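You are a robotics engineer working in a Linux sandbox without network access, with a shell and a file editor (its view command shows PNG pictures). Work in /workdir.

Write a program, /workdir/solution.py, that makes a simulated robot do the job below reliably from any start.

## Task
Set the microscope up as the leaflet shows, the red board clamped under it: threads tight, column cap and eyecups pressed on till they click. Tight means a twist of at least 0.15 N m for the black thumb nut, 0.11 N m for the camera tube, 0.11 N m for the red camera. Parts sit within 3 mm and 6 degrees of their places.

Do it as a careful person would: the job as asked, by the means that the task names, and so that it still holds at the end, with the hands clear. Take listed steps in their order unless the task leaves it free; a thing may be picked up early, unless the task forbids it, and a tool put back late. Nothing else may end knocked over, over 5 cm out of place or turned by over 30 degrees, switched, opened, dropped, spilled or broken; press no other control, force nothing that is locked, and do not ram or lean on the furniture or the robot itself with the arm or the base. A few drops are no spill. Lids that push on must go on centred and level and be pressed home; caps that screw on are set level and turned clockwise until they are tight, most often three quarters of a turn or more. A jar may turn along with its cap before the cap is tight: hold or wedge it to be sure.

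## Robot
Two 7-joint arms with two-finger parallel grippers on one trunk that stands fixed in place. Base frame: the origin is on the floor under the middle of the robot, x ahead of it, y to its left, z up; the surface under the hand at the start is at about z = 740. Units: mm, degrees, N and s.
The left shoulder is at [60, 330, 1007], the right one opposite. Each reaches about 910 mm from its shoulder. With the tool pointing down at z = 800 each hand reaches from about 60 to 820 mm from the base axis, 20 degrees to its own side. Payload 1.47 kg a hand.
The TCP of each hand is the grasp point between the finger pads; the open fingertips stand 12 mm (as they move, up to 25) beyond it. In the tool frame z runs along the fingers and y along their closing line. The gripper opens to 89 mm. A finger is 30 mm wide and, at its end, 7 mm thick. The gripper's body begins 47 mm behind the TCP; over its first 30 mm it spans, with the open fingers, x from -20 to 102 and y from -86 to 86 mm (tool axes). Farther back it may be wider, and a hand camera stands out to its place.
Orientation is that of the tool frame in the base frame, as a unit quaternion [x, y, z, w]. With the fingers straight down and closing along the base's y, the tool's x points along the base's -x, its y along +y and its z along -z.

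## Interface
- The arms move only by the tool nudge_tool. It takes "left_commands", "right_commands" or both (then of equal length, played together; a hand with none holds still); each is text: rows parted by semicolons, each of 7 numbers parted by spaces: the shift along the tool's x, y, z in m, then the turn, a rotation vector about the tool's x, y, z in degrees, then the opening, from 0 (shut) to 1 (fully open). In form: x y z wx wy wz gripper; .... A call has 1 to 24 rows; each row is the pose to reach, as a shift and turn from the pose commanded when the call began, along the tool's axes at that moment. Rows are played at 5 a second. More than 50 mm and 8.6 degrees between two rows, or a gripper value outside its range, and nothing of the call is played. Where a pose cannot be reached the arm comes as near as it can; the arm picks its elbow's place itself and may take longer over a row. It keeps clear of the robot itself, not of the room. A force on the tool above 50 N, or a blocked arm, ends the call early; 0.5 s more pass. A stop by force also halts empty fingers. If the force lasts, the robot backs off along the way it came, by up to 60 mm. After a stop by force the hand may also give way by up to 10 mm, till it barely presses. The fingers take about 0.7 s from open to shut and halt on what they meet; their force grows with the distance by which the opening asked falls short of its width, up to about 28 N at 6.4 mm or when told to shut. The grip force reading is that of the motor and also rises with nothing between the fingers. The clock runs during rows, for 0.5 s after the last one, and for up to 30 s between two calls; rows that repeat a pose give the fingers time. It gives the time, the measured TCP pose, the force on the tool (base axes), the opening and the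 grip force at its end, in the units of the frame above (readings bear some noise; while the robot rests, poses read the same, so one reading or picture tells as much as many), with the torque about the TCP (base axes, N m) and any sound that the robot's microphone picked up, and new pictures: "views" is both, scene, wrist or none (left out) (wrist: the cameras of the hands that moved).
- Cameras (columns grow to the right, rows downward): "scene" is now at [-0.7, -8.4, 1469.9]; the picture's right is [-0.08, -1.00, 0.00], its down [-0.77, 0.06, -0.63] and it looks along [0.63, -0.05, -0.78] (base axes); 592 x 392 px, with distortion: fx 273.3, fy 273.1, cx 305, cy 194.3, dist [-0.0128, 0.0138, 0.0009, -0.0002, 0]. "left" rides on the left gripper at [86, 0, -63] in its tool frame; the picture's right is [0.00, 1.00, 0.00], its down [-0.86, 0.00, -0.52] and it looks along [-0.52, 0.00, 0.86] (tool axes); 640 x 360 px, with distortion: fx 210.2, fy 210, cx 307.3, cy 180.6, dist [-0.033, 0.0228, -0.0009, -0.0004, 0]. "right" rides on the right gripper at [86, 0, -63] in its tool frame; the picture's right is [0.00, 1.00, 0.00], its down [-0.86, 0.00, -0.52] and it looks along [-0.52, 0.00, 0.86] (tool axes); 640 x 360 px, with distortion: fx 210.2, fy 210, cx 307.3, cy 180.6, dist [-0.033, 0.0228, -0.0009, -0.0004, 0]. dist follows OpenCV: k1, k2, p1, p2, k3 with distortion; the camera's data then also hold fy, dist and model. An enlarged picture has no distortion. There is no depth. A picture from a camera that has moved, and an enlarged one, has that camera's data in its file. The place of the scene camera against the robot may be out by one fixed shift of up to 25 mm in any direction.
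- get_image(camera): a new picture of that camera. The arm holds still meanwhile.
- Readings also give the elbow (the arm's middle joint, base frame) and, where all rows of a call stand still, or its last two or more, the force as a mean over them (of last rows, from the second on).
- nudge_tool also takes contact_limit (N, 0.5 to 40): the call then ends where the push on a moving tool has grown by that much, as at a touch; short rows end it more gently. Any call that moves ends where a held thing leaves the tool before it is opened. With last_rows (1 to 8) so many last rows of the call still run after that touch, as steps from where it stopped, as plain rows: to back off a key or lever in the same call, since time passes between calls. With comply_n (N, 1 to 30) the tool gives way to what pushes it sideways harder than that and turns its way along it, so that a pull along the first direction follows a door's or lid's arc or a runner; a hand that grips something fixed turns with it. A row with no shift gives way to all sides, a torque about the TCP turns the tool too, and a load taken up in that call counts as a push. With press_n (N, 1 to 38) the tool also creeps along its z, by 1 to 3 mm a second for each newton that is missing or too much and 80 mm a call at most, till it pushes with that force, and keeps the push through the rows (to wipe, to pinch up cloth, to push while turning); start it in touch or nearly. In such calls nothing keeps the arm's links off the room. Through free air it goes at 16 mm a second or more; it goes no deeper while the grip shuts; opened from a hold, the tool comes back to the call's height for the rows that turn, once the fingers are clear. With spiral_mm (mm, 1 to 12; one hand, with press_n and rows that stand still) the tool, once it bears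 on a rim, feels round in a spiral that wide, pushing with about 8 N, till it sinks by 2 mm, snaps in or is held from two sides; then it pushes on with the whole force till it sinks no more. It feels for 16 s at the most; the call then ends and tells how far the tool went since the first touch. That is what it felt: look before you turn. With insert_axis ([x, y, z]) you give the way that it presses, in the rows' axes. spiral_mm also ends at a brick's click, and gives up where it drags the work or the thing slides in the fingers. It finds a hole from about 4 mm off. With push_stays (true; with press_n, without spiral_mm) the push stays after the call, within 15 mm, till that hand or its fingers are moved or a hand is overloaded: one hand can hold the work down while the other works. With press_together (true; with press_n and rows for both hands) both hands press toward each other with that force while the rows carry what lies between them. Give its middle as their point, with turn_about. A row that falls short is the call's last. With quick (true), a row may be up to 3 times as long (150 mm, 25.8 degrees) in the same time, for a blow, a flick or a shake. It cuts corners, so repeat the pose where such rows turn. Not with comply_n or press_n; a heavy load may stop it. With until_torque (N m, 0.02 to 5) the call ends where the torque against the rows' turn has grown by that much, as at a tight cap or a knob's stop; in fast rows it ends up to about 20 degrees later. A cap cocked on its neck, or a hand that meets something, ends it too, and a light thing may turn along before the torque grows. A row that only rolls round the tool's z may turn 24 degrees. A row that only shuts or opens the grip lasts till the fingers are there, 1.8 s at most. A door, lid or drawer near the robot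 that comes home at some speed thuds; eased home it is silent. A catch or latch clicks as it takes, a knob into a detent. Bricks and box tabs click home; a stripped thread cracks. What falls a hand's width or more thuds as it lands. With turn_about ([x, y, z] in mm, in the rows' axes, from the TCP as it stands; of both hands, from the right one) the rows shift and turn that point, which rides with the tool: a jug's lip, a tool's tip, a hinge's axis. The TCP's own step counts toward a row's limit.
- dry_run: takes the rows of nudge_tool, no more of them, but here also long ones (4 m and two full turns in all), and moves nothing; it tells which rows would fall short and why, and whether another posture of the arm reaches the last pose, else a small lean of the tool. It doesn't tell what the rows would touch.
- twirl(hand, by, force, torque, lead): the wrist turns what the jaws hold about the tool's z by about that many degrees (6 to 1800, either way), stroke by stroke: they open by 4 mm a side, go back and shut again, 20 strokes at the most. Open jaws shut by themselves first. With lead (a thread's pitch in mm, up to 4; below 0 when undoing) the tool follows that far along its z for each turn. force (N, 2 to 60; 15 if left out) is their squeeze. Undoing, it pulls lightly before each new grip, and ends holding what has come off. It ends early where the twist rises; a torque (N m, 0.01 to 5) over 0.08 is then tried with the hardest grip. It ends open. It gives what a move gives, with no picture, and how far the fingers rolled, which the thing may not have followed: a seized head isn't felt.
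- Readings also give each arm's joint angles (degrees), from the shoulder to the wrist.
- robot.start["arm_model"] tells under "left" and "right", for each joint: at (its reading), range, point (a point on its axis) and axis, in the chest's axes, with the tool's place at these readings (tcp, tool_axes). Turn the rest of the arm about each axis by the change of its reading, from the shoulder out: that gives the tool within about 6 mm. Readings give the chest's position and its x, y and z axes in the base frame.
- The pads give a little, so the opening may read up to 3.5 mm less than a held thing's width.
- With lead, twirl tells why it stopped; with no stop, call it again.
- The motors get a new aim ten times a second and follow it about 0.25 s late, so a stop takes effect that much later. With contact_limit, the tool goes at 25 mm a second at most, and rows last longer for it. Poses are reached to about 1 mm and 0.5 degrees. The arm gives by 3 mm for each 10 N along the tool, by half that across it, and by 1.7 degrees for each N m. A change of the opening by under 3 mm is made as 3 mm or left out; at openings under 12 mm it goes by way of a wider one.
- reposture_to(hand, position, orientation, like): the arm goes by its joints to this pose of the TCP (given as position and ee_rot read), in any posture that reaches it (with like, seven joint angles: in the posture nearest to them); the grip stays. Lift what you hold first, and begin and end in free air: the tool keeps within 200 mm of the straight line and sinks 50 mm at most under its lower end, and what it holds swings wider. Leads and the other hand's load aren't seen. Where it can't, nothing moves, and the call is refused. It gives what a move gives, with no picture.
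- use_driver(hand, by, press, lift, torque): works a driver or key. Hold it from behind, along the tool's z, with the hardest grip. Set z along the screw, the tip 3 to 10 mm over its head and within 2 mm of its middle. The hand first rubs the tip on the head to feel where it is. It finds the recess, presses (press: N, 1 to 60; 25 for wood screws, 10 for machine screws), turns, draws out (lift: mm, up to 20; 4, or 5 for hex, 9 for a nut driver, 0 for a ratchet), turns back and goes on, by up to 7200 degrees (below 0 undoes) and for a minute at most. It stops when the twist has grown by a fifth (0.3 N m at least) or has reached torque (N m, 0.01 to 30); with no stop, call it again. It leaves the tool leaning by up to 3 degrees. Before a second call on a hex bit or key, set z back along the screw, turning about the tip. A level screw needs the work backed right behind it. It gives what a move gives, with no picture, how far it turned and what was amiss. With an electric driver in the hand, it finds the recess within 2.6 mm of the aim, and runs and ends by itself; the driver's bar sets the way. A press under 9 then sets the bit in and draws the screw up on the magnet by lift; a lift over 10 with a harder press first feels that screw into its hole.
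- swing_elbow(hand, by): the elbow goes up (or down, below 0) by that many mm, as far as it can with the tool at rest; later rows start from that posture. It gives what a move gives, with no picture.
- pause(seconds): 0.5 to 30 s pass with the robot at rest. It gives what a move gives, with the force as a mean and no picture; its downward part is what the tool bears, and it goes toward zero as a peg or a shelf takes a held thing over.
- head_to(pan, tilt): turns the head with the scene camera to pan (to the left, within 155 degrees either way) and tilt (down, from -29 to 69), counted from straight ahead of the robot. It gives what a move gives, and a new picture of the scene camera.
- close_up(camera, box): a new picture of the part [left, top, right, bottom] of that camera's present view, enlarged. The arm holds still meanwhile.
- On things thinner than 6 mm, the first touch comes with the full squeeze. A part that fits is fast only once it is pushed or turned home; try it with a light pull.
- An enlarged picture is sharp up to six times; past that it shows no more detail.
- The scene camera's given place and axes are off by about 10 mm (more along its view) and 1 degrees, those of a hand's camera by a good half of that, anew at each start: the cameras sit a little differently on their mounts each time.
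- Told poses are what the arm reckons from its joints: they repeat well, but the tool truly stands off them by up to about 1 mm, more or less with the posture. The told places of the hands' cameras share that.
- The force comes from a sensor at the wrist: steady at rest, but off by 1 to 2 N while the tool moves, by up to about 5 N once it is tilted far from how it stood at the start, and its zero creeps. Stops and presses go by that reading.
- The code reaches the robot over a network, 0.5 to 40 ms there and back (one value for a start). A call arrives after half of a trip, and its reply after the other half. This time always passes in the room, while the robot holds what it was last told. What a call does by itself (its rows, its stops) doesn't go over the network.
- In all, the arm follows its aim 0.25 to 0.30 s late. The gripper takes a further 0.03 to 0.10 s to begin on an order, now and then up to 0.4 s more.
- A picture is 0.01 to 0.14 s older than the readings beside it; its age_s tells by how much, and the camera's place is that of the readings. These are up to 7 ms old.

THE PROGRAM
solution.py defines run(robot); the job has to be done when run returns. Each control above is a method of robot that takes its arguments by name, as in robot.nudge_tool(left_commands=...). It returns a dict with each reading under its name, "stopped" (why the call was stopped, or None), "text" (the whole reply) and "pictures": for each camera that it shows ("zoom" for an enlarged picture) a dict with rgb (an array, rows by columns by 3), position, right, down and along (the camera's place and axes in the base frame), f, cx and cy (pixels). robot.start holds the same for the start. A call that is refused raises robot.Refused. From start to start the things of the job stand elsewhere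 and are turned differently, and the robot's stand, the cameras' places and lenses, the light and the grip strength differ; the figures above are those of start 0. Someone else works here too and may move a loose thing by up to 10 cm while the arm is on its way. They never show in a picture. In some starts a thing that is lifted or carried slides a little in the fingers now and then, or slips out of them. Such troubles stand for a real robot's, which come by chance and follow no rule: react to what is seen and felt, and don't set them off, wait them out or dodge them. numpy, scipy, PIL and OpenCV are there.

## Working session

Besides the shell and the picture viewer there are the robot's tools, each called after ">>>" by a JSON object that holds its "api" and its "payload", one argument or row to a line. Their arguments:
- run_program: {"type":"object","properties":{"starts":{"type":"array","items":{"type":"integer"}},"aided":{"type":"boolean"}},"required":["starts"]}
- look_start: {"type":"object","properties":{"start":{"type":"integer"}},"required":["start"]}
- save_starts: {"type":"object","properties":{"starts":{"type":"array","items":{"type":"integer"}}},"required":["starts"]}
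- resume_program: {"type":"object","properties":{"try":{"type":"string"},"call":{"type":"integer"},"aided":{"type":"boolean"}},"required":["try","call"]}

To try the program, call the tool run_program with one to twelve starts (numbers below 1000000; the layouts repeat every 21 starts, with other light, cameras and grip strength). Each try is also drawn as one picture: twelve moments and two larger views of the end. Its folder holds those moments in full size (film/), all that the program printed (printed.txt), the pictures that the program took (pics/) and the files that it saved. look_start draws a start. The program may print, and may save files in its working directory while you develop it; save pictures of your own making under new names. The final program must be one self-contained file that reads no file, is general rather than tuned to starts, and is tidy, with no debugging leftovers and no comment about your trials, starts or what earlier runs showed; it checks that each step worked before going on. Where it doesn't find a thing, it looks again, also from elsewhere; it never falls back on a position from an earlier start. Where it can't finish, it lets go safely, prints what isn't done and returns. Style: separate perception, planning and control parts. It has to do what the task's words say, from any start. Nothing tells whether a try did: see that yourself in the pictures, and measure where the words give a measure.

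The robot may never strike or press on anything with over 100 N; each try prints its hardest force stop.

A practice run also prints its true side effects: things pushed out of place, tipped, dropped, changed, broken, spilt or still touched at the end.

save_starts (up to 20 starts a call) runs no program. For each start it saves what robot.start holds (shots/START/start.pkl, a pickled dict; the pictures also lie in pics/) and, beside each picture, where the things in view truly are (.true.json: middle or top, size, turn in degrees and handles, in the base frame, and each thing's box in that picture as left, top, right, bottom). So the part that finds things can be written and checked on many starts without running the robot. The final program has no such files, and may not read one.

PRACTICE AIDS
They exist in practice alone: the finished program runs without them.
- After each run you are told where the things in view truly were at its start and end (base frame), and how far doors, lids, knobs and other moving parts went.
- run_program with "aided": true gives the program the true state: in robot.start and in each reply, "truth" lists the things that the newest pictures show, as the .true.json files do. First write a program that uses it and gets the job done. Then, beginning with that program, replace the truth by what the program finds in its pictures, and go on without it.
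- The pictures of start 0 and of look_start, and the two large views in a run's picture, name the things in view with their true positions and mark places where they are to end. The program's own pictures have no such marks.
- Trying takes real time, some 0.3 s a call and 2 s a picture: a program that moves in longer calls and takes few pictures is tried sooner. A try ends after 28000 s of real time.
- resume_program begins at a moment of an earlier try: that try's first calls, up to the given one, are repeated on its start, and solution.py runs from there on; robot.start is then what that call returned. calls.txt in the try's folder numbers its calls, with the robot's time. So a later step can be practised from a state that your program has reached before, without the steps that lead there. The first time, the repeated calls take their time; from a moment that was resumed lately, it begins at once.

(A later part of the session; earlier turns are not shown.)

```bash
cd /workdir; cat src/40_search.py src/45_scene.py
```

```text
# =====================================================================================
# Perception: finding things by their paints
# =====================================================================================

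# For each paint: its ranges of brightness, blueness and redness, measured from the table's colour.
PAINTS = {
    'table': ((-0.60, 0.60), (-0.10, 0.08), (-0.15, 0.15)),
    'dark': ((-9.00, -0.58), (-0.15, 0.60), (-0.25, 0.30)),
    'gloss': ((-9.00, -0.33), (0.20, 0.50), (-0.25, 0.30)),
    'pale': ((-0.65, 2.00), (0.06, 0.28), (-0.15, 0.20)),
    'metal': ((-0.80, 2.00), (-0.10, 0.40), (-0.15, 0.20)),
    'grey': ((-0.70, 0.30), (0.25, 0.45), (-0.10, 0.20)),
    'glass': ((-0.90, 0.30), (0.36, 0.90), (-0.10, 0.25)),
    'red': ((-1.60, 0.40), (-1.50, 0.10), (0.35, 9.00)),
    'blue': ((-1.60, 0.50), (0.70, 9.00), (-0.50, 0.50)),
    'print': ((-9.00, 1.00), (0.07, 0.30), (-0.15, 0.20))}
PAINT_BLUR = (0.2, 0.06, 0.1)


def tones(rgb, table_colour):
    red, green, blue = np.moveaxis(np.log(rgb / table_colour + 0.05), -1, 0)
    brightness = (red + green + blue) / 3
    return np.array([brightness, blue - red - 0.1 * brightness.clip(min=-0.3), red + blue - 2 * green], np.float32)


def table_colour_of(views):
    """The commonest colour of the table's level in the middle of the robot's reach."""
    grid = np.array(list(product(range(430, 830, 10), range(-500, 500, 10), [TABLE])))
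    colours = []
    for view in views:
        pixels = view.project(grid)
        columns, rows = pixels[view.holds(pixels)].astype(int).T
        colours.append(cv2.blur(view.rgb, (5, 5))[rows, columns])
    colours = np.vstack(colours).astype(float)
    warmth = np.log((colours[:, 0] + 5) / (colours[:, 2] + 5))
    bright = colours.mean(axis=1) > 0.75 * np.percentile(colours.mean(axis=1), 60)
    near = np.abs(warmth - np.percentile(warmth[bright], 75)) < 0.06
    return np.median(colours[bright & near], axis=0)


class Evidence:
    """How well each paint fits each pixel of a view, and how well what has been found explains it."""

    SHRINK = 2

    def __init__(self, view, outline=None):
        self.view = view
        small = cv2.resize(view.rgb, tuple(view.size // self.SHRINK), interpolation=cv2.INTER_AREA)
        self.tones = tones(cv2.GaussianBlur(small.astype(np.float32), (0, 0), 0.5), view.camera.table_colour)
        self.tones[0] -= self.usual(0, self.match('table'), 40)
        self.fits = np.array([self.match(paint) for paint in PAINTS])
        self.explained, self.tray = np.maximum(self.backdrop('table'), 0.3), self.backdrop('grey')
        self.fit('metal')[:] *= 0.85 - 0.3 * self.explained
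        self.fit('dark')[:] = np.maximum(self.fit('dark'), 0.9 * self.fit('gloss'))
        self.depth = np.full(self.explained.shape, np.inf, np.float32)
        self.depth[[0, -1]] = self.depth[:, [0, -1]] = 0
        if outline is not None:
            self.explained[~self.patch(outline)] = 1.0
        for body in view.cover:
            self.explain(body)

    def match(self, paint):
        return np.prod([np.clip(np.minimum(tone - low, high - tone) / blur + 0.5, 0, 1)
                        for tone, (low, high), blur in zip(self.tones, PAINTS[paint], PAINT_BLUR)], axis=0)

    def usual(self, index, weight, reach):
        """The weighted mean of one tone round each pixel."""
        def smooth(image):
            return cv2.blur(cv2.blur(image, (reach, reach)), (reach, reach))
        mean = np.sum(weight * self.tones[index]) / (weight.sum() + 100)
        return (smooth(weight * self.tones[index]) + 0.02 * mean) / (smooth(weight) + 0.02)

    def backdrop(self, paint):
        """How much each pixel looks like the even surface of this paint round it, or like a shadow on it."""
        brighter, bluer = (self.tones[index] - self.usual(index, self.fit(paint), 30) for index in (0, 1))
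        misfit = (brighter / np.where(brighter > 0, 0.25, 0.4)) ** 2 + (bluer / 0.08) ** 2
        return np.exp(-misfit ** 2) * self.fit(paint)

    def fit(self, paint):
        return self.fits[list(PAINTS).index(paint)]

    def patch(self, points):
        """The pixels inside the convex hull of the points."""
        mask = np.zeros(self.explained.shape, np.uint8)
        pixels = (self.view.project(points) + 0.5) / self.SHRINK - 0.5
        hull = cv2.convexHull(np.round(pixels.clip(-2e4, 2e4) * 4).astype(np.int32))
        return cv2.fillConvexPoly(mask, hull, 1, shift=2) > 0

    def explain(self, body):
        """Enters a body that has been found, so that nothing else is seen in it or behind it."""
        for solid in body.shape.solids:
            corners = carry(body.frame, solid.corners())
            depths = carry(inverse(self.view.frame), corners)[:, 2]
            if depths.max() < 10:
                continue
            inside = self.patch(corners)
            around = cv2.dilate(inside.astype(np.uint8), np.ones((5, 5), np.uint8)) > 0
            fit = {'print': 1.0 - 0.4 * self.fit('dark'), 'grey': self.tray}.get(solid.paint, self.fit(solid.paint))
            self.explained[around] = np.maximum(self.explained, fit)[around]
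            if not solid.bore or solid.high - solid.low > 2 * solid.bore:
                self.depth[inside] = np.minimum(self.depth[inside], depths.max())

    def gains(self, probe, frames):
        """Area (mm2) by which the probe at each frame explains more of the view, and its area in view."""
        gain, area = np.zeros((2, len(frames)))
        view, (height, width) = self.view, self.explained.shape
        into = inverse(view.frame)
        centres = frames[:, :3, :3] @ probe.centre + frames[:, :3, 3]
        depths = carry(into, centres)[:, 2]
        border = -0.7 * probe.radius * view.focal / np.maximum(depths, 1)[:, None]
        shown = np.flatnonzero(view.holds(view.project(centres), border) & (depths > 20))
        lens = np.array([[view.focal, 0, view.middle[0] + 0.5], [0, view.focal, view.middle[1] + 0.5], [0, 0, 1]])
        lens[:2] /= self.SHRINK
        for chunk in np.array_split(shown, len(shown) * len(probe.paints) // 100000 + 1):
            column, row, depth = ((lens @ into[:3] @ frames[chunk]).astype(np.float32) @ probe.points).swapaxes(0, 1)
            depth = np.maximum(depth, 1)
            pixel = ((row / depth).clip(0, height - 1).astype(np.int32) * width
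                     + (column / depth).clip(0, width - 1).astype(np.int32))
            sight = np.einsum('nij,ni->nj', frames[chunk, :3, :3], view.eye - centres[chunk])
            weight, front = probe.weights[(sight @ Probe.SIGHTS.T).argmax(axis=1)], self.depth.take(pixel)
            better = self.fits.take(pixel + probe.paints * (height * width)) - self.explained.take(pixel)
            gain[chunk] = np.sum(weight * better * (depth < front), axis=1)
            area[chunk] = np.sum(weight * (front > 0), axis=1)
        return gain, area


class Probe:
    """A sample of a shape's surface, with the area that each point shows toward each side."""

    SIGHTS = unit([(np.cos(2.4 * k) * np.sqrt(1 - z * z), np.sin(2.4 * k) * np.sqrt(1 - z * z), z)
                   for k, z in enumerate(np.linspace(-0.99, 0.99, 120))])

    def __init__(self, shape, count):
        points, normals, paints = shape.skin
        names, totals = np.unique(paints, return_counts=True)
        quotas = np.minimum(np.ceil(count * np.sqrt(totals) / np.sqrt(totals).sum()), totals).astype(int)
        chosen = np.concatenate([self.spread(np.flatnonzero(paints == name), points + 3 * normals, quota)
                                 for name, quota in zip(names, quotas)])
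        points, normals = points[chosen], normals[chosen]
        areas = np.repeat(totals / quotas, quotas) * shape.spacing ** 2
        facing = (self.SIGHTS @ normals.T).clip(min=0)
        for sight, row in zip(self.SIGHTS, facing):
            row[row > 0] *= ~shape.hides((points + 0.5 * normals)[row > 0], shape.centre + 1e4 * sight)
        self.weights = (facing * areas).astype(np.float32)
        self.points = np.c_[points, np.ones(len(points))].T.astype(np.float32)
        self.paints = np.array([list(PAINTS).index(paint) for paint in paints[chosen]], np.int32)
        self.centre, self.radius = shape.centre, shape.radius

    @staticmethod
    def spread(indices, points, count):
        """Some of the indices whose points lie far apart."""
        chosen, distance = [], np.full(len(indices), np.inf)
        for _ in range(count):
            chosen.append(indices[distance.argmax()])
            distance = np.minimum(distance, np.linalg.norm(points[indices] - points[chosen[-1]], axis=1))
        return chosen

    def score(self, frames, evidence):
        """For each frame: the area newly explained in a typical view, and its share of the area shown."""
        gain, area = np.sum([item.gains(self, frames) for item in evidence], axis=0)
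        whole = self.weights.sum(axis=1).mean()
        share = gain / (area + 0.7 * whole)
        return share * whole, share


probe_of = lru_cache(maxsize=None)(Probe)


def climb(shape, frame, evidence, spread, settle=None, axes=np.eye(3), points=400):
    """The frame, searched round the given one within the spread, at which the shape explains most pixels."""
    probe, chance = probe_of(shape, points), np.random.default_rng(0)
    middle, scatter = np.zeros(6), np.diag(np.array(spread, float))
    evidence = [item for item in evidence if item.gains(probe, frame[None])[1][0] > 0]
    for _ in range(10):
        steps = chance.normal(size=(80, len(scatter))) @ scatter
        twists = middle + steps * (np.arange(80) > 0)[:, None]
        frames = np.tile(frame, (len(twists), 1, 1))
        frames[:, :3, :3] = Rotation.from_rotvec(twists[:, 3:] @ axes.T, degrees=True).as_matrix() @ frame[:3, :3]
        centres = carry(frame, shape.centre) + twists[:, :3] @ axes.T
        frames[:, :3, 3] = centres - frames[:, :3, :3] @ shape.centre
        if settle:
            lowest = (frames[:, 2, :3] @ shape.hull.T).min(axis=1) + frames[:, 2, 3]
            frames[:, 2, 3] += lowest.clip(*settle) - lowest
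        pixels = np.zeros(len(frames))
        for item in evidence:
            pixels += item.gains(probe, frames)[0] / item.view.pixel_size(centres) ** 2
        best = np.argsort(-pixels)[:12]
        scatter = np.vstack([0.5 * np.linalg.qr(scatter, mode='r'), (twists[best] - middle) / 4])
        middle = twists[best[:6]].mean(axis=0)
    return frames[best[0]]


def sweep(kind, rest, evidence, outline, others, count):
    """A few distinct places inside the outline at which a thing of this kind may lie in this attitude."""
    def scatter(yaws, spots):
        frames = np.array([turn(Z, yaw) @ rest for yaw in yaws]).repeat(len(spots), axis=0)
        frames[:, :3, 3] += np.tile(spots, (len(yaws), 1))
        return frames

    step = np.clip(kind.shape.radius / 7, 4, 14)
    low, high = outline.min(axis=0), outline.max(axis=0)
    spots = np.array(list(product(*(np.arange(low[k], high[k], step) for k in (0, 1)), np.add(TABLE, kind.perches))))
    spots = spots[inside(outline, spots) > 5]
    for other in others:
        spots[other.distance(spots * (1, 1, 0) + (TABLE + DECK - 3) * Z) < 0, 2] = TABLE + DECK + 3
        spots = spots[other.distance(spots + 12 * Z) > 0]
    span = 360 / kind.symmetry if abs(rest[2, 2]) > 0.99 else 360
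    yaws = np.arange(0, span, 12 if span > 15 else 15) if kind.loose else np.arange(-30, 31, 6)
    rough = probe_of(kind.shape, 40).score(scatter(yaws[::5], spots), evidence)[0]
    rough = np.where(rough == 0, -np.inf, rough).reshape(-1, len(spots)).max(axis=0)
    frames = scatter(yaws, spots[np.argsort(-rough)[:250]])
    scores = probe_of(kind.shape, 200).score(frames, evidence)[0]
    centres = frames[:, :3, :3] @ kind.shape.centre + frames[:, :3, 3]
    turns = np.array(kind.turns)[:, :3, :3]
    chosen = []
    while len(chosen) < count and scores.max() > -np.inf:
        best = scores.argmax()
        chosen.append(frames[best])
        alike = np.einsum('nij,kij->nk', frames[:, :3, :3], frames[best, :3, :3] @ turns).max(axis=1) > 2.4
        scores[alike & (np.linalg.norm(centres - centres[best], axis=1) < 5 * step)] = -np.inf
    return chosen


@dataclass
class Guess:
    thing: Thing
    gain: float = 0.0
    share: float = 0.0
    support: float = 0.0

    LIKELY, SURE, CLEAR = 0.2, 0.38, 0.5

    def weigh(self, evidence):
        (self.gain,), (self.share,) = probe_of(self.thing.shape, 400).score(self.thing.frame[None], evidence)
        return self

    @property
    def odds(self):
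        return 1 - 0.2 * min(self.thing.kind.oddness(self.thing.frame) / 30, 1)

    @property
    def merit(self):
        return self.gain * max(self.support - 0.1, 0.01) * self.odds


def views_of(body, evidence, most=4):
    """The views that show the body largest and nearest to their middle."""
    def worth(view):
        off = np.abs(view.project(body.centre) / view.size - 0.5).max()
        return (1.2 - off) / view.pixel_size(body.centre)
    views = [item.view for item in evidence if item.gains(probe_of(body.shape, 50), body.frame[None])[1][0] > 0]
    return sorted(views, key=worth, reverse=True)[:most]


def variants(kind, frame, evidence, tipped):
    """Guesses near the frame that suit the paints: with its tilt, a little off it and, if asked, far off it."""
    if not kind.loose:
        level = TABLE + kind.shape.hull[:, 2].min()
        return [Guess(Thing(kind, climb(kind.shape, frame, evidence, (9, 9, 0, 0, 0, 4), (level, level))))]
    middle, lowest = pose(carry(frame, kind.shape.centre)), carry(frame, kind.shape.hull)[:, 2].min()
    starts = [(frame, 0), (frame, 14)]
    starts += [(middle @ turn(turn(Z, side)[:3, 0], 35) @ inverse(middle) @ frame, 10) for side in range(0, 360, 60) if tipped]
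    return [Guess(Thing(kind, climb(kind.shape, start, evidence, (3, 3, 3, tilt, tilt, 7), (TABLE, max(TABLE + 15, lowest + 12)))))
            for start, tilt in starts]


def best_of(guesses, evidence, others):
    """Fits the edges of each guess, and gives the one that suits the views best."""
    for guess in guesses:
        thing = guess.thing
        slack = (3, 3, 2, 4, 4, 8) if thing.kind.loose else (8, 8, 0.5, 0.1, 0.1, 4)
        sightings = [(thing, view) for view in views_of(thing, evidence)]
        guess.support = fit_edges(sightings, [FreeBody([thing], slack)], others, COARSE_TO_FINE[thing.kind.loose:])
        thing.frame = thing.kind.righted(thing.frame)
        guess.weigh(evidence)
    return max(guesses, key=lambda guess: guess.merit)


def best_guess(kind, evidence, outline, others, thorough):
    """The place that suits a thing of this kind best, by its paints and then by its edges."""
    guesses = [Guess(Thing(kind, pose()))]
    for rest in kind.rests:
        usual = kind.oddness(rest) < 5
        if usual or thorough:
            frames = sweep(kind, rest, evidence, outline, others, (4, 10)[thorough] if usual else 1)
            for rank, frame in enumerate(frames):
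                guesses += variants(kind, frame, evidence, thorough and usual and rank < 2)
    guesses.sort(key=lambda guess: -guess.weigh(evidence).gain * guess.odds)
    least = guesses[0].gain * (0 if thorough else 0.5)
    return best_of([guess for guess in guesses[:30 if thorough else 6] if guess.gain >= least], evidence, others)


def find_things(kinds, evidence, outline, known=()):
    """Finds one thing for each of the kinds where it can, those that explain most first."""
    wanted, found, guesses, doubtful = list(kinds), [], {}, set()
    hopes = dict.fromkeys(wanted, np.inf)
    while wanted:
        kind = max(wanted, key=lambda kind: guesses[kind].merit if kind in guesses else 0.6 * hopes[kind])
        guess = guesses.pop(kind, None)
        if guess and guess.support < Guess.SURE and kind.loose and kind not in doubtful:
            doubtful.add(kind)
        elif guess:
            wanted.remove(kind)
            if guess.share > 0.02 and guess.support > Guess.LIKELY:
                found.append(guess)
                for item in evidence:
                    item.explain(guess.thing)
                guesses = {kind: other for kind, other in guesses.items()
                           if other.weigh(evidence).gain >= hopes[kind] - 0.25 * abs(hopes[kind])}
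        else:
            others = [*known, *(item.thing for item in found)]
            guesses[kind] = best_guess(kind, evidence, outline, others, kind in doubtful)
            hopes[kind] = guesses[kind].gain
    return found


def table_outline(evidence):
    """Points all round the part of the table that the views show."""
    xs, ys = np.arange(250, 1200, 5.0), np.arange(-1000, 1000, 5.0)
    grid = np.stack(np.broadcast_arrays(xs[:, None], ys, TABLE), axis=-1)
    seen = np.zeros(grid.shape[:2], np.uint8)
    for item in evidence:
        pixels = (item.view.project(grid) / item.SHRINK).astype(np.float32)
        seen |= cv2.remap(item.fit('table'), pixels, None, cv2.INTER_NEAREST) > 0.8
    seen = cv2.morphologyEx(seen, cv2.MORPH_OPEN, np.ones((5, 5), np.uint8))
    _, labels = cv2.connectedComponents(cv2.morphologyEx(seen, cv2.MORPH_CLOSE, np.ones((3, 3), np.uint8)))
    top = grid[labels == np.bincount(labels[seen > 0]).argmax()]
    return top[ConvexHull(top[:, :2]).vertices]


def calibrate_mount(views):
    """Sets the mount of the views so that the fingers appear where they are; gives the share of edges that agree."""
    mount, told, fingers = views[0].mount, views[0].told, views[0].cover[0]
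    views = [view.uncovered() for view in views]
    shifts = np.array(list(product(np.arange(-13, 13.5), np.arange(-13, 13.5), np.arange(-20, 21, 1.5))), np.float32)
    mount[:], contrast = pose(), np.zeros(len(shifts))
    for view in views:
        dark = cv2.GaussianBlur(Evidence(view).fit('dark'), (0, 0), 1.5)
        _, points, _, outward, _ = visible_edges(fingers, view)
        points, outward = carry(fingers.frame, points), outward @ fingers.frame[:3, :3].T
        free = ~fingers.hides(view.eye + 3 * (points + 0.6 * outward - view.eye), view.eye)
        for side in SIDES:
            local = carry(inverse(told), (points - 0.8 * side * outward)[free]).astype(np.float32) - shifts[:, None]
            pixels = (view.middle + view.focal * local[..., :2] / local[..., 2:]) / Evidence.SHRINK
            contrast += side * cv2.remap(dark, pixels.astype(np.float32), None, cv2.INTER_LINEAR,
                                         borderMode=cv2.BORDER_REPLICATE).sum(axis=1)
    tries = []
    for depth, first in product((0, -1.5, 1.5, -3, 3), (0, 1)):
        level = np.flatnonzero(shifts[:, 2] == np.clip(shifts[contrast.argmax(), 2] + depth, -20, 19))
        mount[:] = pose(shifts[level[contrast[level].argmax()]])
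        stages = ((2.0, 0.8), (1.2, 0.4), (0.8, 0.2), (0.6, 0.1))[first:]
        tries.append((fit_edges([(fingers, view) for view in views], [FreeMount(mount)], (), stages), mount.copy()))
    support, mount[:] = max(tries, key=lambda item: item[0])
    return support


# =====================================================================================
# Perception: what is known of the table, kept up to date by close looks
# =====================================================================================

FIXTURES = [kind for kind in KINDS.values() if not kind.loose]


class Scene:
    def __init__(self):
        self.things, self.placed, self.outline = [], {}, None

    def others(self, *things):
        return [thing for thing in self.things if thing not in things]

    def loose(self, kind):
        return [thing for thing in self.things if thing.kind is kind and thing not in self.placed.values()]

    def evidence(self, views, explained):
        evidence = [Evidence(view, self.outline) for view in views]
        for item, body in product(evidence, explained):
            item.explain(body)
        return evidence

    def find_fixtures(self, views, finger_views):
        """Finds the table and what stands fixed on it, and with their help how the cameras sit."""
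        cameras = {view.camera for view in views}
        for camera in cameras:
            camera.table_colour = table_colour_of([view for view in views if view.camera is camera])
            calibrate_mount([view for view in finger_views if view.camera is camera])
        self.outline = table_outline(self.evidence(views, ()))
        evidence = self.evidence(views, ())
        self.things = [guess.thing for guess in find_things(FIXTURES, evidence, self.outline)]
        self.placed = {thing.kind.name: thing for thing in self.things if thing.kind.name == 'base'}
        flat = [thing for thing in self.things if thing.kind.name != 'leaflet']
        sightings = [(thing, view) for thing in flat for view in views_of(thing, evidence, len(views))]
        sightings += [(view.cover[0], view.uncovered()) for view in finger_views]
        unknowns = [FreeMount(camera.mount) for camera in cameras]
        unknowns += [FreeBody([thing], (8, 8, 0.5, 0.1, 0.1, 3)) for thing in flat]
        fit_edges(sightings, unknowns, stages=COARSE_TO_FINE + COARSE_TO_FINE[-1:])

    def find_loose(self, kinds, views):
        """Keeps the loose things that are still where they were, and finds the rest of these kinds."""
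        fixed = [thing for thing in self.things if not thing.kind.loose or thing in self.placed.values()]
        evidence, missing, kept = self.evidence(views, fixed), list(kinds), []
        for thing in self.others(*fixed):
            guess = best_of([Guess(Thing(thing.kind, thing.frame))], evidence, self.others(thing))
            if guess.support > Guess.SURE and guess.share > 0.1 and thing.kind.apart(thing.frame, guess.thing.frame)[0] < 4:
                kept.append(thing)
                missing.remove(thing.kind)
        for item, thing in product(evidence, kept):
            item.explain(thing)
        found = [guess.thing for guess in find_things(missing, evidence, self.outline, fixed + kept)]
        self.things = fixed + kept + found
        for thing in found:
            self.settle(thing, thing.centre + Z)

    def settle(self, thing, eye):
        """Takes a thing that is seen nearly in a stable attitude, or nearly on a top, to be so; gives its slack."""
        middle, slack = pose(thing.centre), np.array([1.5, 1.5, 1.5, 2, 2, 2.0])
        for up in [thing.frame[:3, :3] @ rest[2, :3] for rest in thing.kind.rests]:
            if angle_between(up, Z) < 3:
                thing.frame = middle @ inverse(aligned(pose(), up)) @ inverse(middle) @ thing.frame
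                slack[3:5] = 0.01
        corners = carry(thing.frame, thing.shape.hull)
        foot = corners[corners[:, 2] < corners[:, 2].min() + 0.3].mean(axis=0)
        fixtures = [other for other in self.things if not other.kind.loose]
        tops = [top for top in TOPS if all(other.distance([[*foot[:2], top + 4]])[0] > -1.5 for other in fixtures)]
        rise = min((top - corners[:, 2].min() for top in tops), key=abs, default=np.inf)
        if -3.5 < rise < 6:
            sight = unit(eye - thing.centre)
            thing.frame, slack[2] = moved(thing.frame, sight * rise / max(sight[2], 0.5)), 0.05
        return slack

    def refit(self, thing, views):
        """Fits a lying thing to close views; tells whether it is there."""
        others = self.others(thing)
        evidence = self.evidence(views, others)
        trial = Thing(thing.kind, thing.frame)
        guess = Guess(trial, support=scout_edges([trial], views, np.array([2.5, 2.5, 1.5, 1.5, 1.5, 3]), others))
        if guess.weigh(evidence).support < Guess.CLEAR:
            rival = best_of(variants(thing.kind, thing.frame, evidence, True), evidence, others)
            guess = max(guess, rival, key=lambda guess: guess.merit)
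        if guess.support < (Guess.LIKELY if guess.share > 0.02 else Guess.CLEAR):
            return False
        thing.frame = guess.thing.frame
        scout_edges([thing], views[-1:], self.settle(thing, views[-1].eye), others)
        return True

    def refit_held(self, thing, view):
        """Fits a thing between the pads, where it can only have slid or turned; tells whether it is there."""
        tool, others, guesses = view.tool, self.others(thing), []
        for slide in (0, 4, 10):
            trial = Thing(thing.kind, thing.frame)
            if slide:
                spread = (slide, 0, slide, 0, 2 * slide, 0)
                trial.frame = climb(trial.shape, trial.frame, self.evidence([view], others), spread, axes=tool[:3, :3])
            guesses.append((scout_edges([trial], [view], np.array([2, 0.3, 1, 0.3, 2, 0.3]), others, tool), trial.frame))
            if guesses[0][0] > Guess.CLEAR:
                break
        support, thing.frame = max(guesses, key=lambda guess: guess[0])
        return support > Guess.LIKELY

    def refit_stand(self, views):
        """Fits what has been set up so far, as a whole; tells whether it is there."""
        stand = list(self.placed.values())
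        base = stand[0].frame
        upright = shift(*base[:2, 3], TABLE) @ turn(Z, heading(base[:3, 0])) @ inverse(base)
        for thing in stand:
            thing.frame = upright @ thing.frame
        return scout_edges(stand, views, np.array([2, 2, 0.1, 0.02, 0.02, 0.7]), self.others(*stand)) > Guess.LIKELY

    def refit_placed(self, thing, views, play):
        """Fits a thing that sits on the microscope, within its play (mm); tells whether it is there."""
        spread = play * np.array([1, 1, 0.5, 1.2, 1.2, 1.5])
        return scout_edges([thing], views, spread, self.others(thing), thing.frame @ pose(thing.shape.centre)) > Guess.LIKELY
```

```bash
cd /workdir; cat src/50_plan.py
```

```text
# =====================================================================================
# Planning: the leaflet's steps, and where each thing can be held
# =====================================================================================

@dataclass(eq=False)
class Step:
    """A thing of this kind goes to a seat on an earlier one, guided over the last mm of its way down."""
    name: str
    kind: str
    parent: str
    seat: np.ndarray
    guided: float
    drop: float = 0.0
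    clicks: bool = False
    twist: float = 0.0


def pair(kind, parent, seats, guided, **more):
    return [Step(f'{side} {kind}', kind, parent.format(side), seat, guided, **more)
            for side, seat in zip(('left', 'right'), seats)]


STEPS = [
    Step('holder', 'holder', 'base', shift(z=DECK), 5),
    Step('board', 'board', 'holder', shift(z=14), 2, drop=3.2),
    *pair('clamp', 'holder', [shift(0, STUD_Y * side, 15.8) for side in SIDES], 15.5, drop=4),
    *pair('nut', 'holder', [shift(0, STUD_Y * side, 23.8) for side in SIDES], 11, twist=0.15),
    Step('sleeve', 'sleeve', 'base', shift(COLUMN_X, 0, 30), COLUMN_TOP - 30),
    Step('arm', 'arm', 'base', shift(COLUMN_X, 0, 140), COLUMN_TOP - 140),
    Step('cap', 'cap', 'base', shift(COLUMN_X, 0, COLUMN_TOP - 11), 11, clicks=True),
    Step('zoom', 'zoom', 'arm', shift(-COLUMN_X, 0, -18), 49),
    Step('head', 'head', 'zoom', shift(z=88.5), 19),
    *pair('eyepiece', 'head', [mouth @ shift(z=-20) for mouth in MOUTHS], 20),
    *pair('eyecup', '{} eyepiece', [shift(z=42)] * 2, 6, clicks=True),
    Step('tube', 'tube', 'head', PORT, 7, twist=0.11),
    Step('camera', 'camera', 'tube', shift(z=35), 7, twist=0.11),
    *pair('lamp', 'base', [shift(0, SOCKET_Y * side, DECK) @ turn(Z, -90 * side) for side in SIDES], 16)]


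@dataclass
class Pinch:
    """Two opposite sides: the point between them, their headings, and how far past it the fingertips may go."""
    middle: tuple
    headings: tuple
    width: float
    depths: tuple
    cost: float = 0.0
    steepest: float = 180.0
    firm: bool = True


def makeshift(middle, headings, width, depths):
    """A pinch that is good enough only to move a thing to a better place."""
    return Pinch(middle, headings, width, depths, 5, 60, False)


ENDS, ALL_ROUND = (None,), tuple(range(0, 180, 30))
PINCHES = {
    'holder': [Pinch((0, 0, 9), (0,), 52, (6.5, 3.5)),
               *(makeshift((0, STUD_Y * side, 28), ALL_ROUND, 6, (8,)) for side in SIDES)],
    'board': [Pinch((0, 0, 1), (0,), 34, (3.2,), steepest=0), makeshift((0, 0, 1), (0,), 34, (3.2, 0.2)),
              makeshift((0, 0, 1), (90,), 62, (2.7, 0.2))],
    'clamp': [Pinch((0, 0, 6), (90,), 34, (4.5,), steepest=10), Pinch((0, 0, 6), (0,), 16, (4.5,), steepest=10),
              makeshift((0, 0, 6), (90,), 34, (4.5, 3)), makeshift((0, 0, 6), (0,), 16, (4.5, 3))],
    'nut': [Pinch((0, 0, 8.5), (0,), 24, (6, 4.8, 3.5)), makeshift((0, 0, 6.5), ENDS, 13, (8, 5))],
    'sleeve': [Pinch((0, 0, 98), (0,), 38, (18, 12, 7)), Pinch((0, 0, 65), (0,), 38, (14, 8), 1),
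               makeshift((0, 0, 100), (45,), 53, (14, 8))],
    'arm': [Pinch((-6, 0, 45), (90,), 52, (14, 9)), Pinch((0, 0, 46), (0,), 52, (12, 7)),
            makeshift((0, 0, 48), (45, 135), 73, (12,))],
    'cap': [Pinch((0, 0, 8.5), (0,), 34, (6.5, 5, 3.5)), makeshift((0, 0, 8.5), (45,), 48, (6, 3.5)),
            makeshift((0, 0, 8), ENDS, 16, (10,))],
    'zoom': [Pinch((0, 0, 98), (0, 90), 46, (10, 7, 4)), Pinch((0, 0, 72), ALL_ROUND, 56.4, (14, 8), 0.5, 75),
             makeshift((0, 0, 99), (45, 135), 65, (10, 6))],
    'head': [Pinch((12, 0, 42), (90,), 54, (16, 11, 7)), makeshift((17.4, 0, 65), ALL_ROUND, 20, (2,)),
             makeshift((9, 0, 50), (30, 150), 72, (8,))],
    'eyepiece': [Pinch((0, 0, 34), (0,), 30, (11, 8, 5)), makeshift((0, 0, 24), ENDS, 48, (9, 5))],
    'eyecup': [Pinch((0, 0, 11), (0,), 35, (8, 6, 4)), makeshift((0, 0, 7), ENDS, 14, (10, 6))],
    'tube': [Pinch((0, 0, 21), (0,), 29, (14, 10, 6)), makeshift((0, 0, 20.7), ENDS, 41.5, (9, 5))],
    'camera': [Pinch((0, 0, 28), (0,), 46, (15, 10)), makeshift((0, 0, 30), (45,), 62, (12,))],
    'lamp': [Pinch((0, 0, 30), (0, 90), 24, (11, 8, 5)), makeshift((0, 0, 30), (45, 135), 33.5, (10, 6)),
             makeshift((0, 0, 62), ALL_ROUND, 6.6, (12,))]}
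LEANS = (0, *(side * lean for lean in (8, 15, 22, 28, 35, 42, 50, 60, 75, 90, 105, 120, 135, 150) for side in SIDES), 180)


@dataclass(eq=False)
class Grasp:
    """The tool's frame in the frame of the thing that it holds."""
    tool: np.ndarray
    width: float
    cost: float
    firm: bool


@lru_cache(maxsize=None)
def grasps_of(kind):
    grasps, flips = [], (0, 180)[:1 + kind.symmetry % 2]
    for pinch in PINCHES[kind.name]:
        for across, flip, lean, aside, depth in product(pinch.headings, flips, LEANS, (0, -8, 8), pinch.depths):
            if abs(lean) <= pinch.steepest and (lean or not aside):
                closing = turn(X, 90) if across is None else turn(Z, across - 90 + flip)
                tool = pose(pinch.middle) @ closing @ turn(Y, 180 + lean) @ shift(-aside, 0, depth - fingertip(pinch.width))
                cost = pinch.cost + min(abs(lean) / 25, 3) + 0.12 * (pinch.depths[0] - depth) + 0.04 * abs(aside)
                grasps.append(Grasp(tool, pinch.width, cost, pinch.firm))
    return grasps


# =====================================================================================
# Planning: the reach of the arms and the room that they need
# =====================================================================================

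DOWN = turn(Y, 180)


def beads(start, end, radius):
    """Balls (rows of centre and radius) along a line."""
    count = int(np.linalg.norm(np.subtract(end, start)) / min(radius, 18)) + 2
    return np.c_[np.linspace(start, end, count), np.full(count, radius)]


@lru_cache(maxsize=200)
def hand_balls(width, spacing=5):
    """Balls that cover the gripper, its camera and the wrist, in the tool's frame."""
    rims = Shape(finger_solids(width), spacing).edges
    rows = [rims[rims[:, 9] == 0][:, [0, 1, 2, 9]],
            beads((91, -3, -68), (91, 3, -68), 19), beads((88, 0, -80), (33, 0, -118), 12),
            beads((-42, -10, -96), (-42, 10, -96), 20), beads((0, 0, -140), (0, 0, -180), 40),
            beads((0, 0, -200), (0, 0, -245), 44)]
    rows += [beads((x, radius - 54, z), (x, 54 - radius, z), radius)
             for x, z, radius in ((12, -57, 11), (-12, -57, 11), (0, -56, 10), (0, -80, 26), (0, -112, 35))]
    knuckle = [np.interp(width, (0, 22, 44, 67, WIDEST), values) for values in ((45, 56, 65, 74, 81), (-42, -48, -55, -63, -71))]
    tip, half = fingertip(width), width / 2
    for side in SIDES:
        rows += [beads((x, side * (half + 9), tip - 45), (x, side * 20, -76), 7) for x in (-9, 9)]
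        bends = [(0, side * y, z) for y, z in ((half + 10, tip - 36), (half + 26, tip - 61), knuckle, (45, -91))]
        rows += [beads(start, end, 9) for start, end in zip(bends, bends[1:])]
    return np.vstack(rows)


@lru_cache(maxsize=None)
def outer_balls(width):
    """Those of the hand's balls that a flat surface can touch first."""
    balls = hand_balls(width)
    return balls[np.unique((balls[:, :3] @ Probe.SIGHTS.T + balls[:, 3:]).argmax(axis=0))]


def shape_balls(shape, frame):
    """Balls that cover a shape at a frame."""
    points = probe_of(shape, 200).points[:3].T
    return np.c_[carry(frame, points), np.full(len(points), shape.radius / 25)]


def spread_balls(frames, balls):
    """The balls, given in a frame, at each of the frames."""
    centres = balls[:, :3] @ frames[:, :3, :3].swapaxes(1, 2) + frames[:, None, :3, 3]
    return np.concatenate([centres, np.broadcast_to(balls[:, 3:], (*centres.shape[:2], 1))], axis=2)


def clearance(balls, bodies, enough):
    """For each set of balls, its least distance from the bodies, up to what is enough."""
    least = np.full(balls.shape[:2], float(enough))
    centres, radii = balls[..., :3], balls[..., 3]
    low, high = (centres - balls[..., 3:]).min(axis=(0, 1)), (centres + balls[..., 3:]).max(axis=(0, 1))
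    for body in bodies:
        if np.linalg.norm(body.centre - body.centre.clip(low, high)) < body.shape.radius + enough:
            local = carry(inverse(body.frame), centres)
            outside = np.maximum(body.shape.hull.min(axis=0) - local, local - body.shape.hull.max(axis=0))
            near = outside.max(axis=2) < radii + enough
            least[near] = np.minimum(least[near], body.shape.distance(local[near]) - radii[near])
    return least.min(axis=1)


def headroom(balls):
    return (balls[..., 2] - balls[..., 3]).min(axis=-1) - TABLE


def excess(values, easy, limit):
    """A cost that grows from 0 at the easy value to 1 at the limit, and is infinite beyond."""
    share = np.maximum((np.asarray(values) - easy) / (limit - easy), 0)
    return np.where(share > 1, np.inf, share ** 2)


class Limb:
    """What one arm can reach with its elbow up and out. A state is a tool's position, lean and unwound yaw."""

    UPPER, FORE, FORE_BEND, TOOL, OFFSET, SWIVEL = 297.7, 351.2, np.radians(12.7), 246.8, 76.0, np.radians(30)

    def __init__(self, name, shoulder):
        self.name, self.shoulder, self.side = name, np.array(shoulder, float), np.sign(shoulder[1])
        self.home = shift(300, 480 * self.side, 1060) @ turn(Z, 60 * self.side) @ DOWN

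    def posture(self, frames):
        """The tool's root, the wrist, and the direction from there up the forearm."""
        along = frames[..., :3, 2]
        wrist = root = frames[..., :3, 3] - self.TOOL * along
        for _ in range(3):
            span = np.linalg.norm(self.shoulder - wrist, axis=-1, keepdims=True)
            back = (self.shoulder - wrist) / span
            level = unit(np.cross(back, Z))
            out = np.cos(self.SWIVEL) * np.cross(level, back) + np.sin(self.SWIVEL) * self.side * level
            cosine = (self.FORE ** 2 + span ** 2 - self.UPPER ** 2) / (2 * self.FORE * span)
            rise = np.arccos(cosine.clip(-1, 1)) + self.FORE_BEND
            forearm = np.cos(rise) * back + np.sin(rise) * out
            wrist = root + self.OFFSET * unit(forearm - along * np.sum(forearm * along, axis=-1, keepdims=True))
        return root, wrist, forearm

    def roll(self, frames):
        """The tool's yaw, and how far it has rolled from the place near the end of the last joint's range."""
        yaw = np.degrees(np.arctan2(-frames[..., 1, 0] - frames[..., 0, 1], frames[..., 1, 1] - frames[..., 0, 0]))
        reach = frames[..., :3, 3] - self.TOOL * frames[..., :3, 2] - self.shoulder
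        radial = np.degrees(np.arctan2(reach[..., 1], reach[..., 0]))
        roll = (self.side * (yaw - radial) + 45) % 360 - 45
        return radial + self.side * roll, roll

    def strain(self, frames):
        """A cost for each frame of the tool; infinite where the arm can't take it."""
        _, wrist, forearm = self.posture(frames)
        span, roll = np.linalg.norm(wrist - self.shoulder, axis=-1), self.roll(frames)[1]
        lean = np.degrees(np.arccos(-frames[..., 2, 2].clip(-1, 1)))
        straight = -np.sum(forearm * frames[..., :3, 2], axis=-1)
        return (3 * excess(span, 590, 640) + excess(-span, -330, -250) + 2 * excess(-roll, -5, 35)
                + 2 * excess(roll, 250, 300) + excess(straight, 0.9, 1.01) + 2 * excess(-straight, 0.5, 0.9)
                + 5 * excess(lean, 0, 90) + 12 * excess(lean, 48, 85)
                + excess(-self.side * wrist[..., 1], 0, 200))

    def balls(self, frames, held):
        """The balls of the hand, the wrist and the forearm at each frame."""
        root, wrist, forearm = self.posture(frames)
        limb = [((root + wrist) / 2, 55)] + [(wrist + up * forearm, 68 + up / 14) for up in range(0, 281, 70)]
        limb = np.stack([np.c_[centres, np.full(len(frames), radius)] for centres, radius in limb], axis=1)
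        return np.concatenate([spread_balls(frames, held), limb], axis=1)

    def state(self, frame):
        along = frame[:3, 2]
        return np.r_[frame[:3, 3], unit(np.cross(-Z, along))[:2] * angle_between(-Z, along), self.roll(frame)[0]]

    @staticmethod
    def frames(states):
        lean = Rotation.from_rotvec(states[:, 3:] * (1, 1, 0), degrees=True)
        frames = np.tile(pose(), (len(states), 1, 1))
        frames[:, :3, :3] = (lean * Rotation.from_rotvec(states[:, 3:] * Z, degrees=True)).as_matrix()
        frames[:, :3, 3] = states[:, :3]
        return frames @ DOWN

    def between(self, first, second, stride, swing):
        """Frames from one state to another, at most the stride (mm) and the swing (degrees) apart."""
        change = second - first
        count = int(max(np.linalg.norm(change[:3]) / stride, (np.linalg.norm(change[3:5]) + abs(change[5])) / swing))
        return self.frames(np.linspace(first, second, count + 2))


def cheapest_path(costs, revise):
    """The cheapest nodes from node 0 to node 1, where revise tells what a link with a hopeful cost really costs."""
    while True:
        best, before = np.r_[0, np.full(len(costs) - 1, np.inf)], np.zeros(len(costs), int)
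        changed = np.array([0])
        while len(changed):
            offers = best[changed, None] + costs[changed]
            better = np.flatnonzero(offers.min(axis=0) < np.minimum(best, best[1]))
            before[better], best[better] = changed[offers.argmin(axis=0)[better]], offers.min(axis=0)[better]
            changed = better
        if np.isinf(best[1]):
            return None
        path = [1]
        while path[0]:
            path.insert(0, before[path[0]])
        for link in reversed(list(zip(path, path[1:]))):
            cost = revise(*sorted(link))
            if cost > costs[link] + 1e-6:
                costs[link] = costs[link[::-1]] = cost
                break
        else:
            return path


def find_way(limb, start, end, held, bodies):
    """States from start to end that keep the arm and what it holds clear of the bodies, and high over the table."""
    ends = [limb.state(start), limb.state(end)]
    states = list(ends)
    for state, pull, rise in product(ends, (0, 0.3, 0.6, 1), (0, 50, 110, 190)):
        front = np.array([420, 200 * limb.side, max(state[2], 930)])
        states.append(np.r_[state[:3] + pull * (front - state[:3]) + rise * Z, state[3:]])
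        if pull == 1 or rise == 110:
            states.append(states[-1] * (1, 1, 1, 0, 0, 1))
    plain, chance = len(states), np.random.default_rng(0)
    states = np.r_[states, np.repeat(states, 5, axis=0) + chance.normal(size=(5 * plain, 6)) * (70, 90, 40, 12, 12, 30)]
    change = states[:, None] - states
    lengths = np.linalg.norm(change[..., :3], axis=2) + np.linalg.norm(change[..., 3:], axis=2) + 40
    at_ends = limb.balls(np.array([start, end]), held)
    least = min(10, clearance(at_ends, bodies, 20).min() - 2)
    lowest = min(25, headroom(at_ends).min() - 2)

    def crowding(frames):
        balls = limb.balls(frames, held)
        return excess(-clearance(balls, bodies, 40), -40, -least), excess(-headroom(balls), -135, -lowest)

    @lru_cache(maxsize=None)
    def revise(first, second):
        frames = limb.between(states[first], states[second], 20, 10)
        strain, roll = limb.strain(frames)[1:-1], limb.roll(frames)[1]
        if np.isinf(strain).any() or np.abs(np.diff(roll)).max() > 90:
            return np.inf
        near, low = crowding(frames)
        sideways = np.linalg.norm(change[first, second] * (1, 1, 0, 1, 1, 1)) + 1
        return lengths[first, second] * (1 + 8 * near.mean()) + 8 * sideways * low.mean() + 2 * strain.sum()

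    for count in (plain, len(states)):
        frames = limb.frames(states[:count])
        free = np.isfinite(limb.strain(frames) + sum(crowding(frames))) | (np.arange(count) < 2)
        costs = np.where(free & free[:, None], lengths[:count, :count], np.inf)
        if path := cheapest_path(costs * (1 if count == plain else 3), revise):
            return list(states[path])


# =====================================================================================
# Planning: which hand takes a thing how, and where it is put down on the way
# =====================================================================================

STROKE = 90


@dataclass(eq=False)
class Station:
    """A place of a thing: its like frames, its way out, and how far and how wide open the empty hand comes."""
    frames: list
    way_out: np.ndarray
    standoff: float = 140.0
    gaps: tuple = (7.0, 3.5)
    stroke: float = 0.0
    cost: float = 0.0
    final: bool = False

    def sweeps(self, frames, tools, count):
        """The tool's frames along the empty hand's way, and along the way that it goes with the thing."""
        shares = np.linspace(0, 1, count) ** 2
        strokes = [frames @ turn(Z, -self.stroke * share) @ np.linalg.inv(frames) @ tools
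                   for share in np.linspace(1, 0, count, endpoint=False) if self.stroke]
        return (np.array([tools @ shift(z=-self.standoff * share) for share in shares] + strokes),
                np.array([pose(self.way_out * share) @ tools for share in shares[::max(1, count // 6)]]
                         + [pose(self.way_out) @ tools]))


@dataclass
class Visit:
    """A hand's call at a station."""
    station: Station
    frame: np.ndarray
    tool: np.ndarray
    opening: float

    @property
    def hover(self):
        return self.tool @ shift(z=-self.station.standoff)

    @property
    def lifted(self):
        return moved(self.tool, self.station.way_out)


@dataclass
class Leg:
    limb: Limb
    grasp: Grasp
    pick: Visit
    put: Visit


def lying_station(thing):
    return Station([thing.frame @ spin for spin in thing.kind.turns], 40 * Z)


def seat_station(step, seat):
    spins = Kind('thread', None, Kind.ROUND).turns if step.twist else KINDS[step.kind].turns
    return Station([seat @ shift(z=step.drop) @ spin for spin in spins], seat[:3, 2] * (step.guided + 25),
                   standoff=60, gaps=(3.5,), stroke=STROKE if step.twist else 0, final=True)


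def spare_stations(thing, bodies, outline):
    """Free places on the table at which the thing can be put down to be taken anew."""
    kind = thing.kind
    toppled = angle_between(thing.frame[:3, 2], Z) > 60
    rests = [rest for rest in kind.rests if rest[2, 2] > 0.99 or toppled and abs(rest[2, 2]) < 0.25][:3]
    spots = np.array(list(product(range(440, 761, 25), range(-500, 501, 25), [TABLE])), float)
    stations = []
    for rest in rests:
        upright = rest[2, 2] > 0.99
        for yaw in range(0, 360 // kind.symmetry if upright else 360, 30):
            frames = np.array([pose(spot) @ turn(Z, yaw) @ rest for spot in spots[:1]]).repeat(len(spots), axis=0)
            frames[:, :3, 3] += spots - spots[0]
            balls = spread_balls(frames, shape_balls(kind.shape, pose())[::3])
            room = np.minimum(clearance(balls, bodies, 70), inside(outline, balls).min(axis=1) + 5)
            worth = 3 * excess(-room, -70, -14) + np.abs(spots[:, 1]) / 600 + np.abs(spots[:, 0] - 500) / 400
            for _ in range(8 if upright else 3):
                best = worth.argmin()
                if np.isfinite(worth[best]):
                    stations.append(replace(lying_station(Thing(kind, frames[best])), cost=2.5 + worth[best] / 2))
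                worth[np.linalg.norm(spots - spots[best], axis=1) < 110] = np.inf
    return stations


@lru_cache(maxsize=None)
def suits(kind, grasp, opening):
    """Whether the open hand gets to the grasp, and shuts, without meeting the thing elsewhere."""
    way = np.array([grasp.tool @ shift(z=-back) for back in range(0, 61, 6)])
    thing = [Body(kind.shape, pose())]
    return (clearance(spread_balls(way, hand_balls(opening)), thing, 5).min() > 2
            and clearance(spread_balls(way[:1], hand_balls(grasp.width)), thing, 5).min() > -1.2)


class RouteSearch:
    """Finds the legs by which the hands bring a thing from the first station to the second, by way of others."""

    def __init__(self, kind, stations, holds, bodies):
        self.kind, self.stations, self.holds, self.bodies = kind, stations, holds, bodies
        self.hopes = [self.screen(station) for station in stations]
        self.visits = {}
        count = len(stations)
        self.costs = np.full((count + len(holds),) * 2, np.inf)
        self.costs[:count, count:] = [hopes.min(axis=1) for hopes in self.hopes]
        self.costs[count:, :count] = self.costs[:count, count:].T

    def screen(self, station):
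        """The hopeful cost of each hold at each of the station's frames, by reach and by height over the table."""
        hopes = np.full((len(self.holds), len(station.frames)), np.inf)
        for limb, width in {(limb, grasp.width) for limb, grasp in self.holds}:
            rows = [row for row, hold in enumerate(self.holds) if hold[0] is limb and hold[1].width == width]
            frames = np.tile(station.frames, (len(rows), 1, 1))
            tools = frames @ np.repeat([self.holds[row][1].tool for row in rows], len(station.frames), axis=0)
            costs = np.repeat([self.holds[row][1].cost / 2 + station.cost + 0.01 for row in rows], len(station.frames))
            clear = np.repeat([self.holds[row][1].firm or not station.final for row in rows], len(station.frames))
            clear &= tools[:, 2, 2] < -0.1
            clear[clear] = headroom(spread_balls(tools[clear], outer_balls(width))) > 1.2
            ways = np.concatenate(station.sweeps(frames[clear], tools[clear], 2))
            costs[clear] += limb.strain(ways).max(axis=0, initial=0)
            costs[clear] += np.where(np.ptp(limb.roll(ways)[1], axis=0) > 180, np.inf, 0)
            hopes[rows] = np.where(clear, costs, np.inf).reshape(len(rows), -1)
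        return hopes

    def visit(self, station, limb, grasp, frame):
        """The visit with the opening that suits best, and what its closeness to other things costs."""
        tool = frame @ grasp.tool
        empty, laden = station.sweeps(frame, tool, 13)
        best = (np.inf, None)
        for rank, gap_ in enumerate(station.gaps):
            span = 2 * np.linalg.norm(self.kind.shape.hull[:, :2], axis=1).max() if station.stroke else grasp.width
            opening = round(min(span + 2 * gap_, WIDEST), 1)
            least = np.inf if suits(self.kind, grasp, opening) else 0
            for frames, width in ((laden[:1], grasp.width), (empty, opening), (laden, grasp.width)):
                if least > 0.7:
                    balls = limb.balls(frames, hand_balls(width))
                    least = min(least, clearance(balls, self.bodies, 12).min(), 12 * (headroom(balls).min() > 1))
            cost = rank + 4 * excess(-least, -12, -0.7) ** 2
            if cost < best[0]:
                best = (cost, Visit(station, frame, tool, opening))
            if cost < 1:
                break
        return best

    def revise(self, place, node):
        hold = node - len(self.stations)
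        station, hopes = self.stations[place], self.hopes[place][hold]
        while np.isfinite(hopes.min()) and (place, hold, hopes.argmin()) not in self.visits:
            spin = hopes.argmin()
            cost, self.visits[place, hold, spin] = self.visit(station, *self.holds[hold], station.frames[spin])
            hopes[spin] += cost
        return hopes.min()

    def routes(self):
        """Routes with their costs, the cheapest first; each leaves out the visits of the one before."""
        while path := cheapest_path(self.costs, self.revise):
            places, holds = path[::2], [node - len(self.stations) for node in path[1::2]]
            legs = []
            for hold, ends in zip(holds, zip(places, places[1:])):
                visits = [self.visits[place, hold, self.hopes[place][hold].argmin()] for place in ends]
                legs.append(Leg(*self.holds[hold], *visits))
            yield legs, sum(self.costs[link] for link in zip(path, path[1:]))
            for place in places[:2]:
                hopes = self.hopes[place][holds[0]]
                hopes[hopes.argmin()] += 2
```

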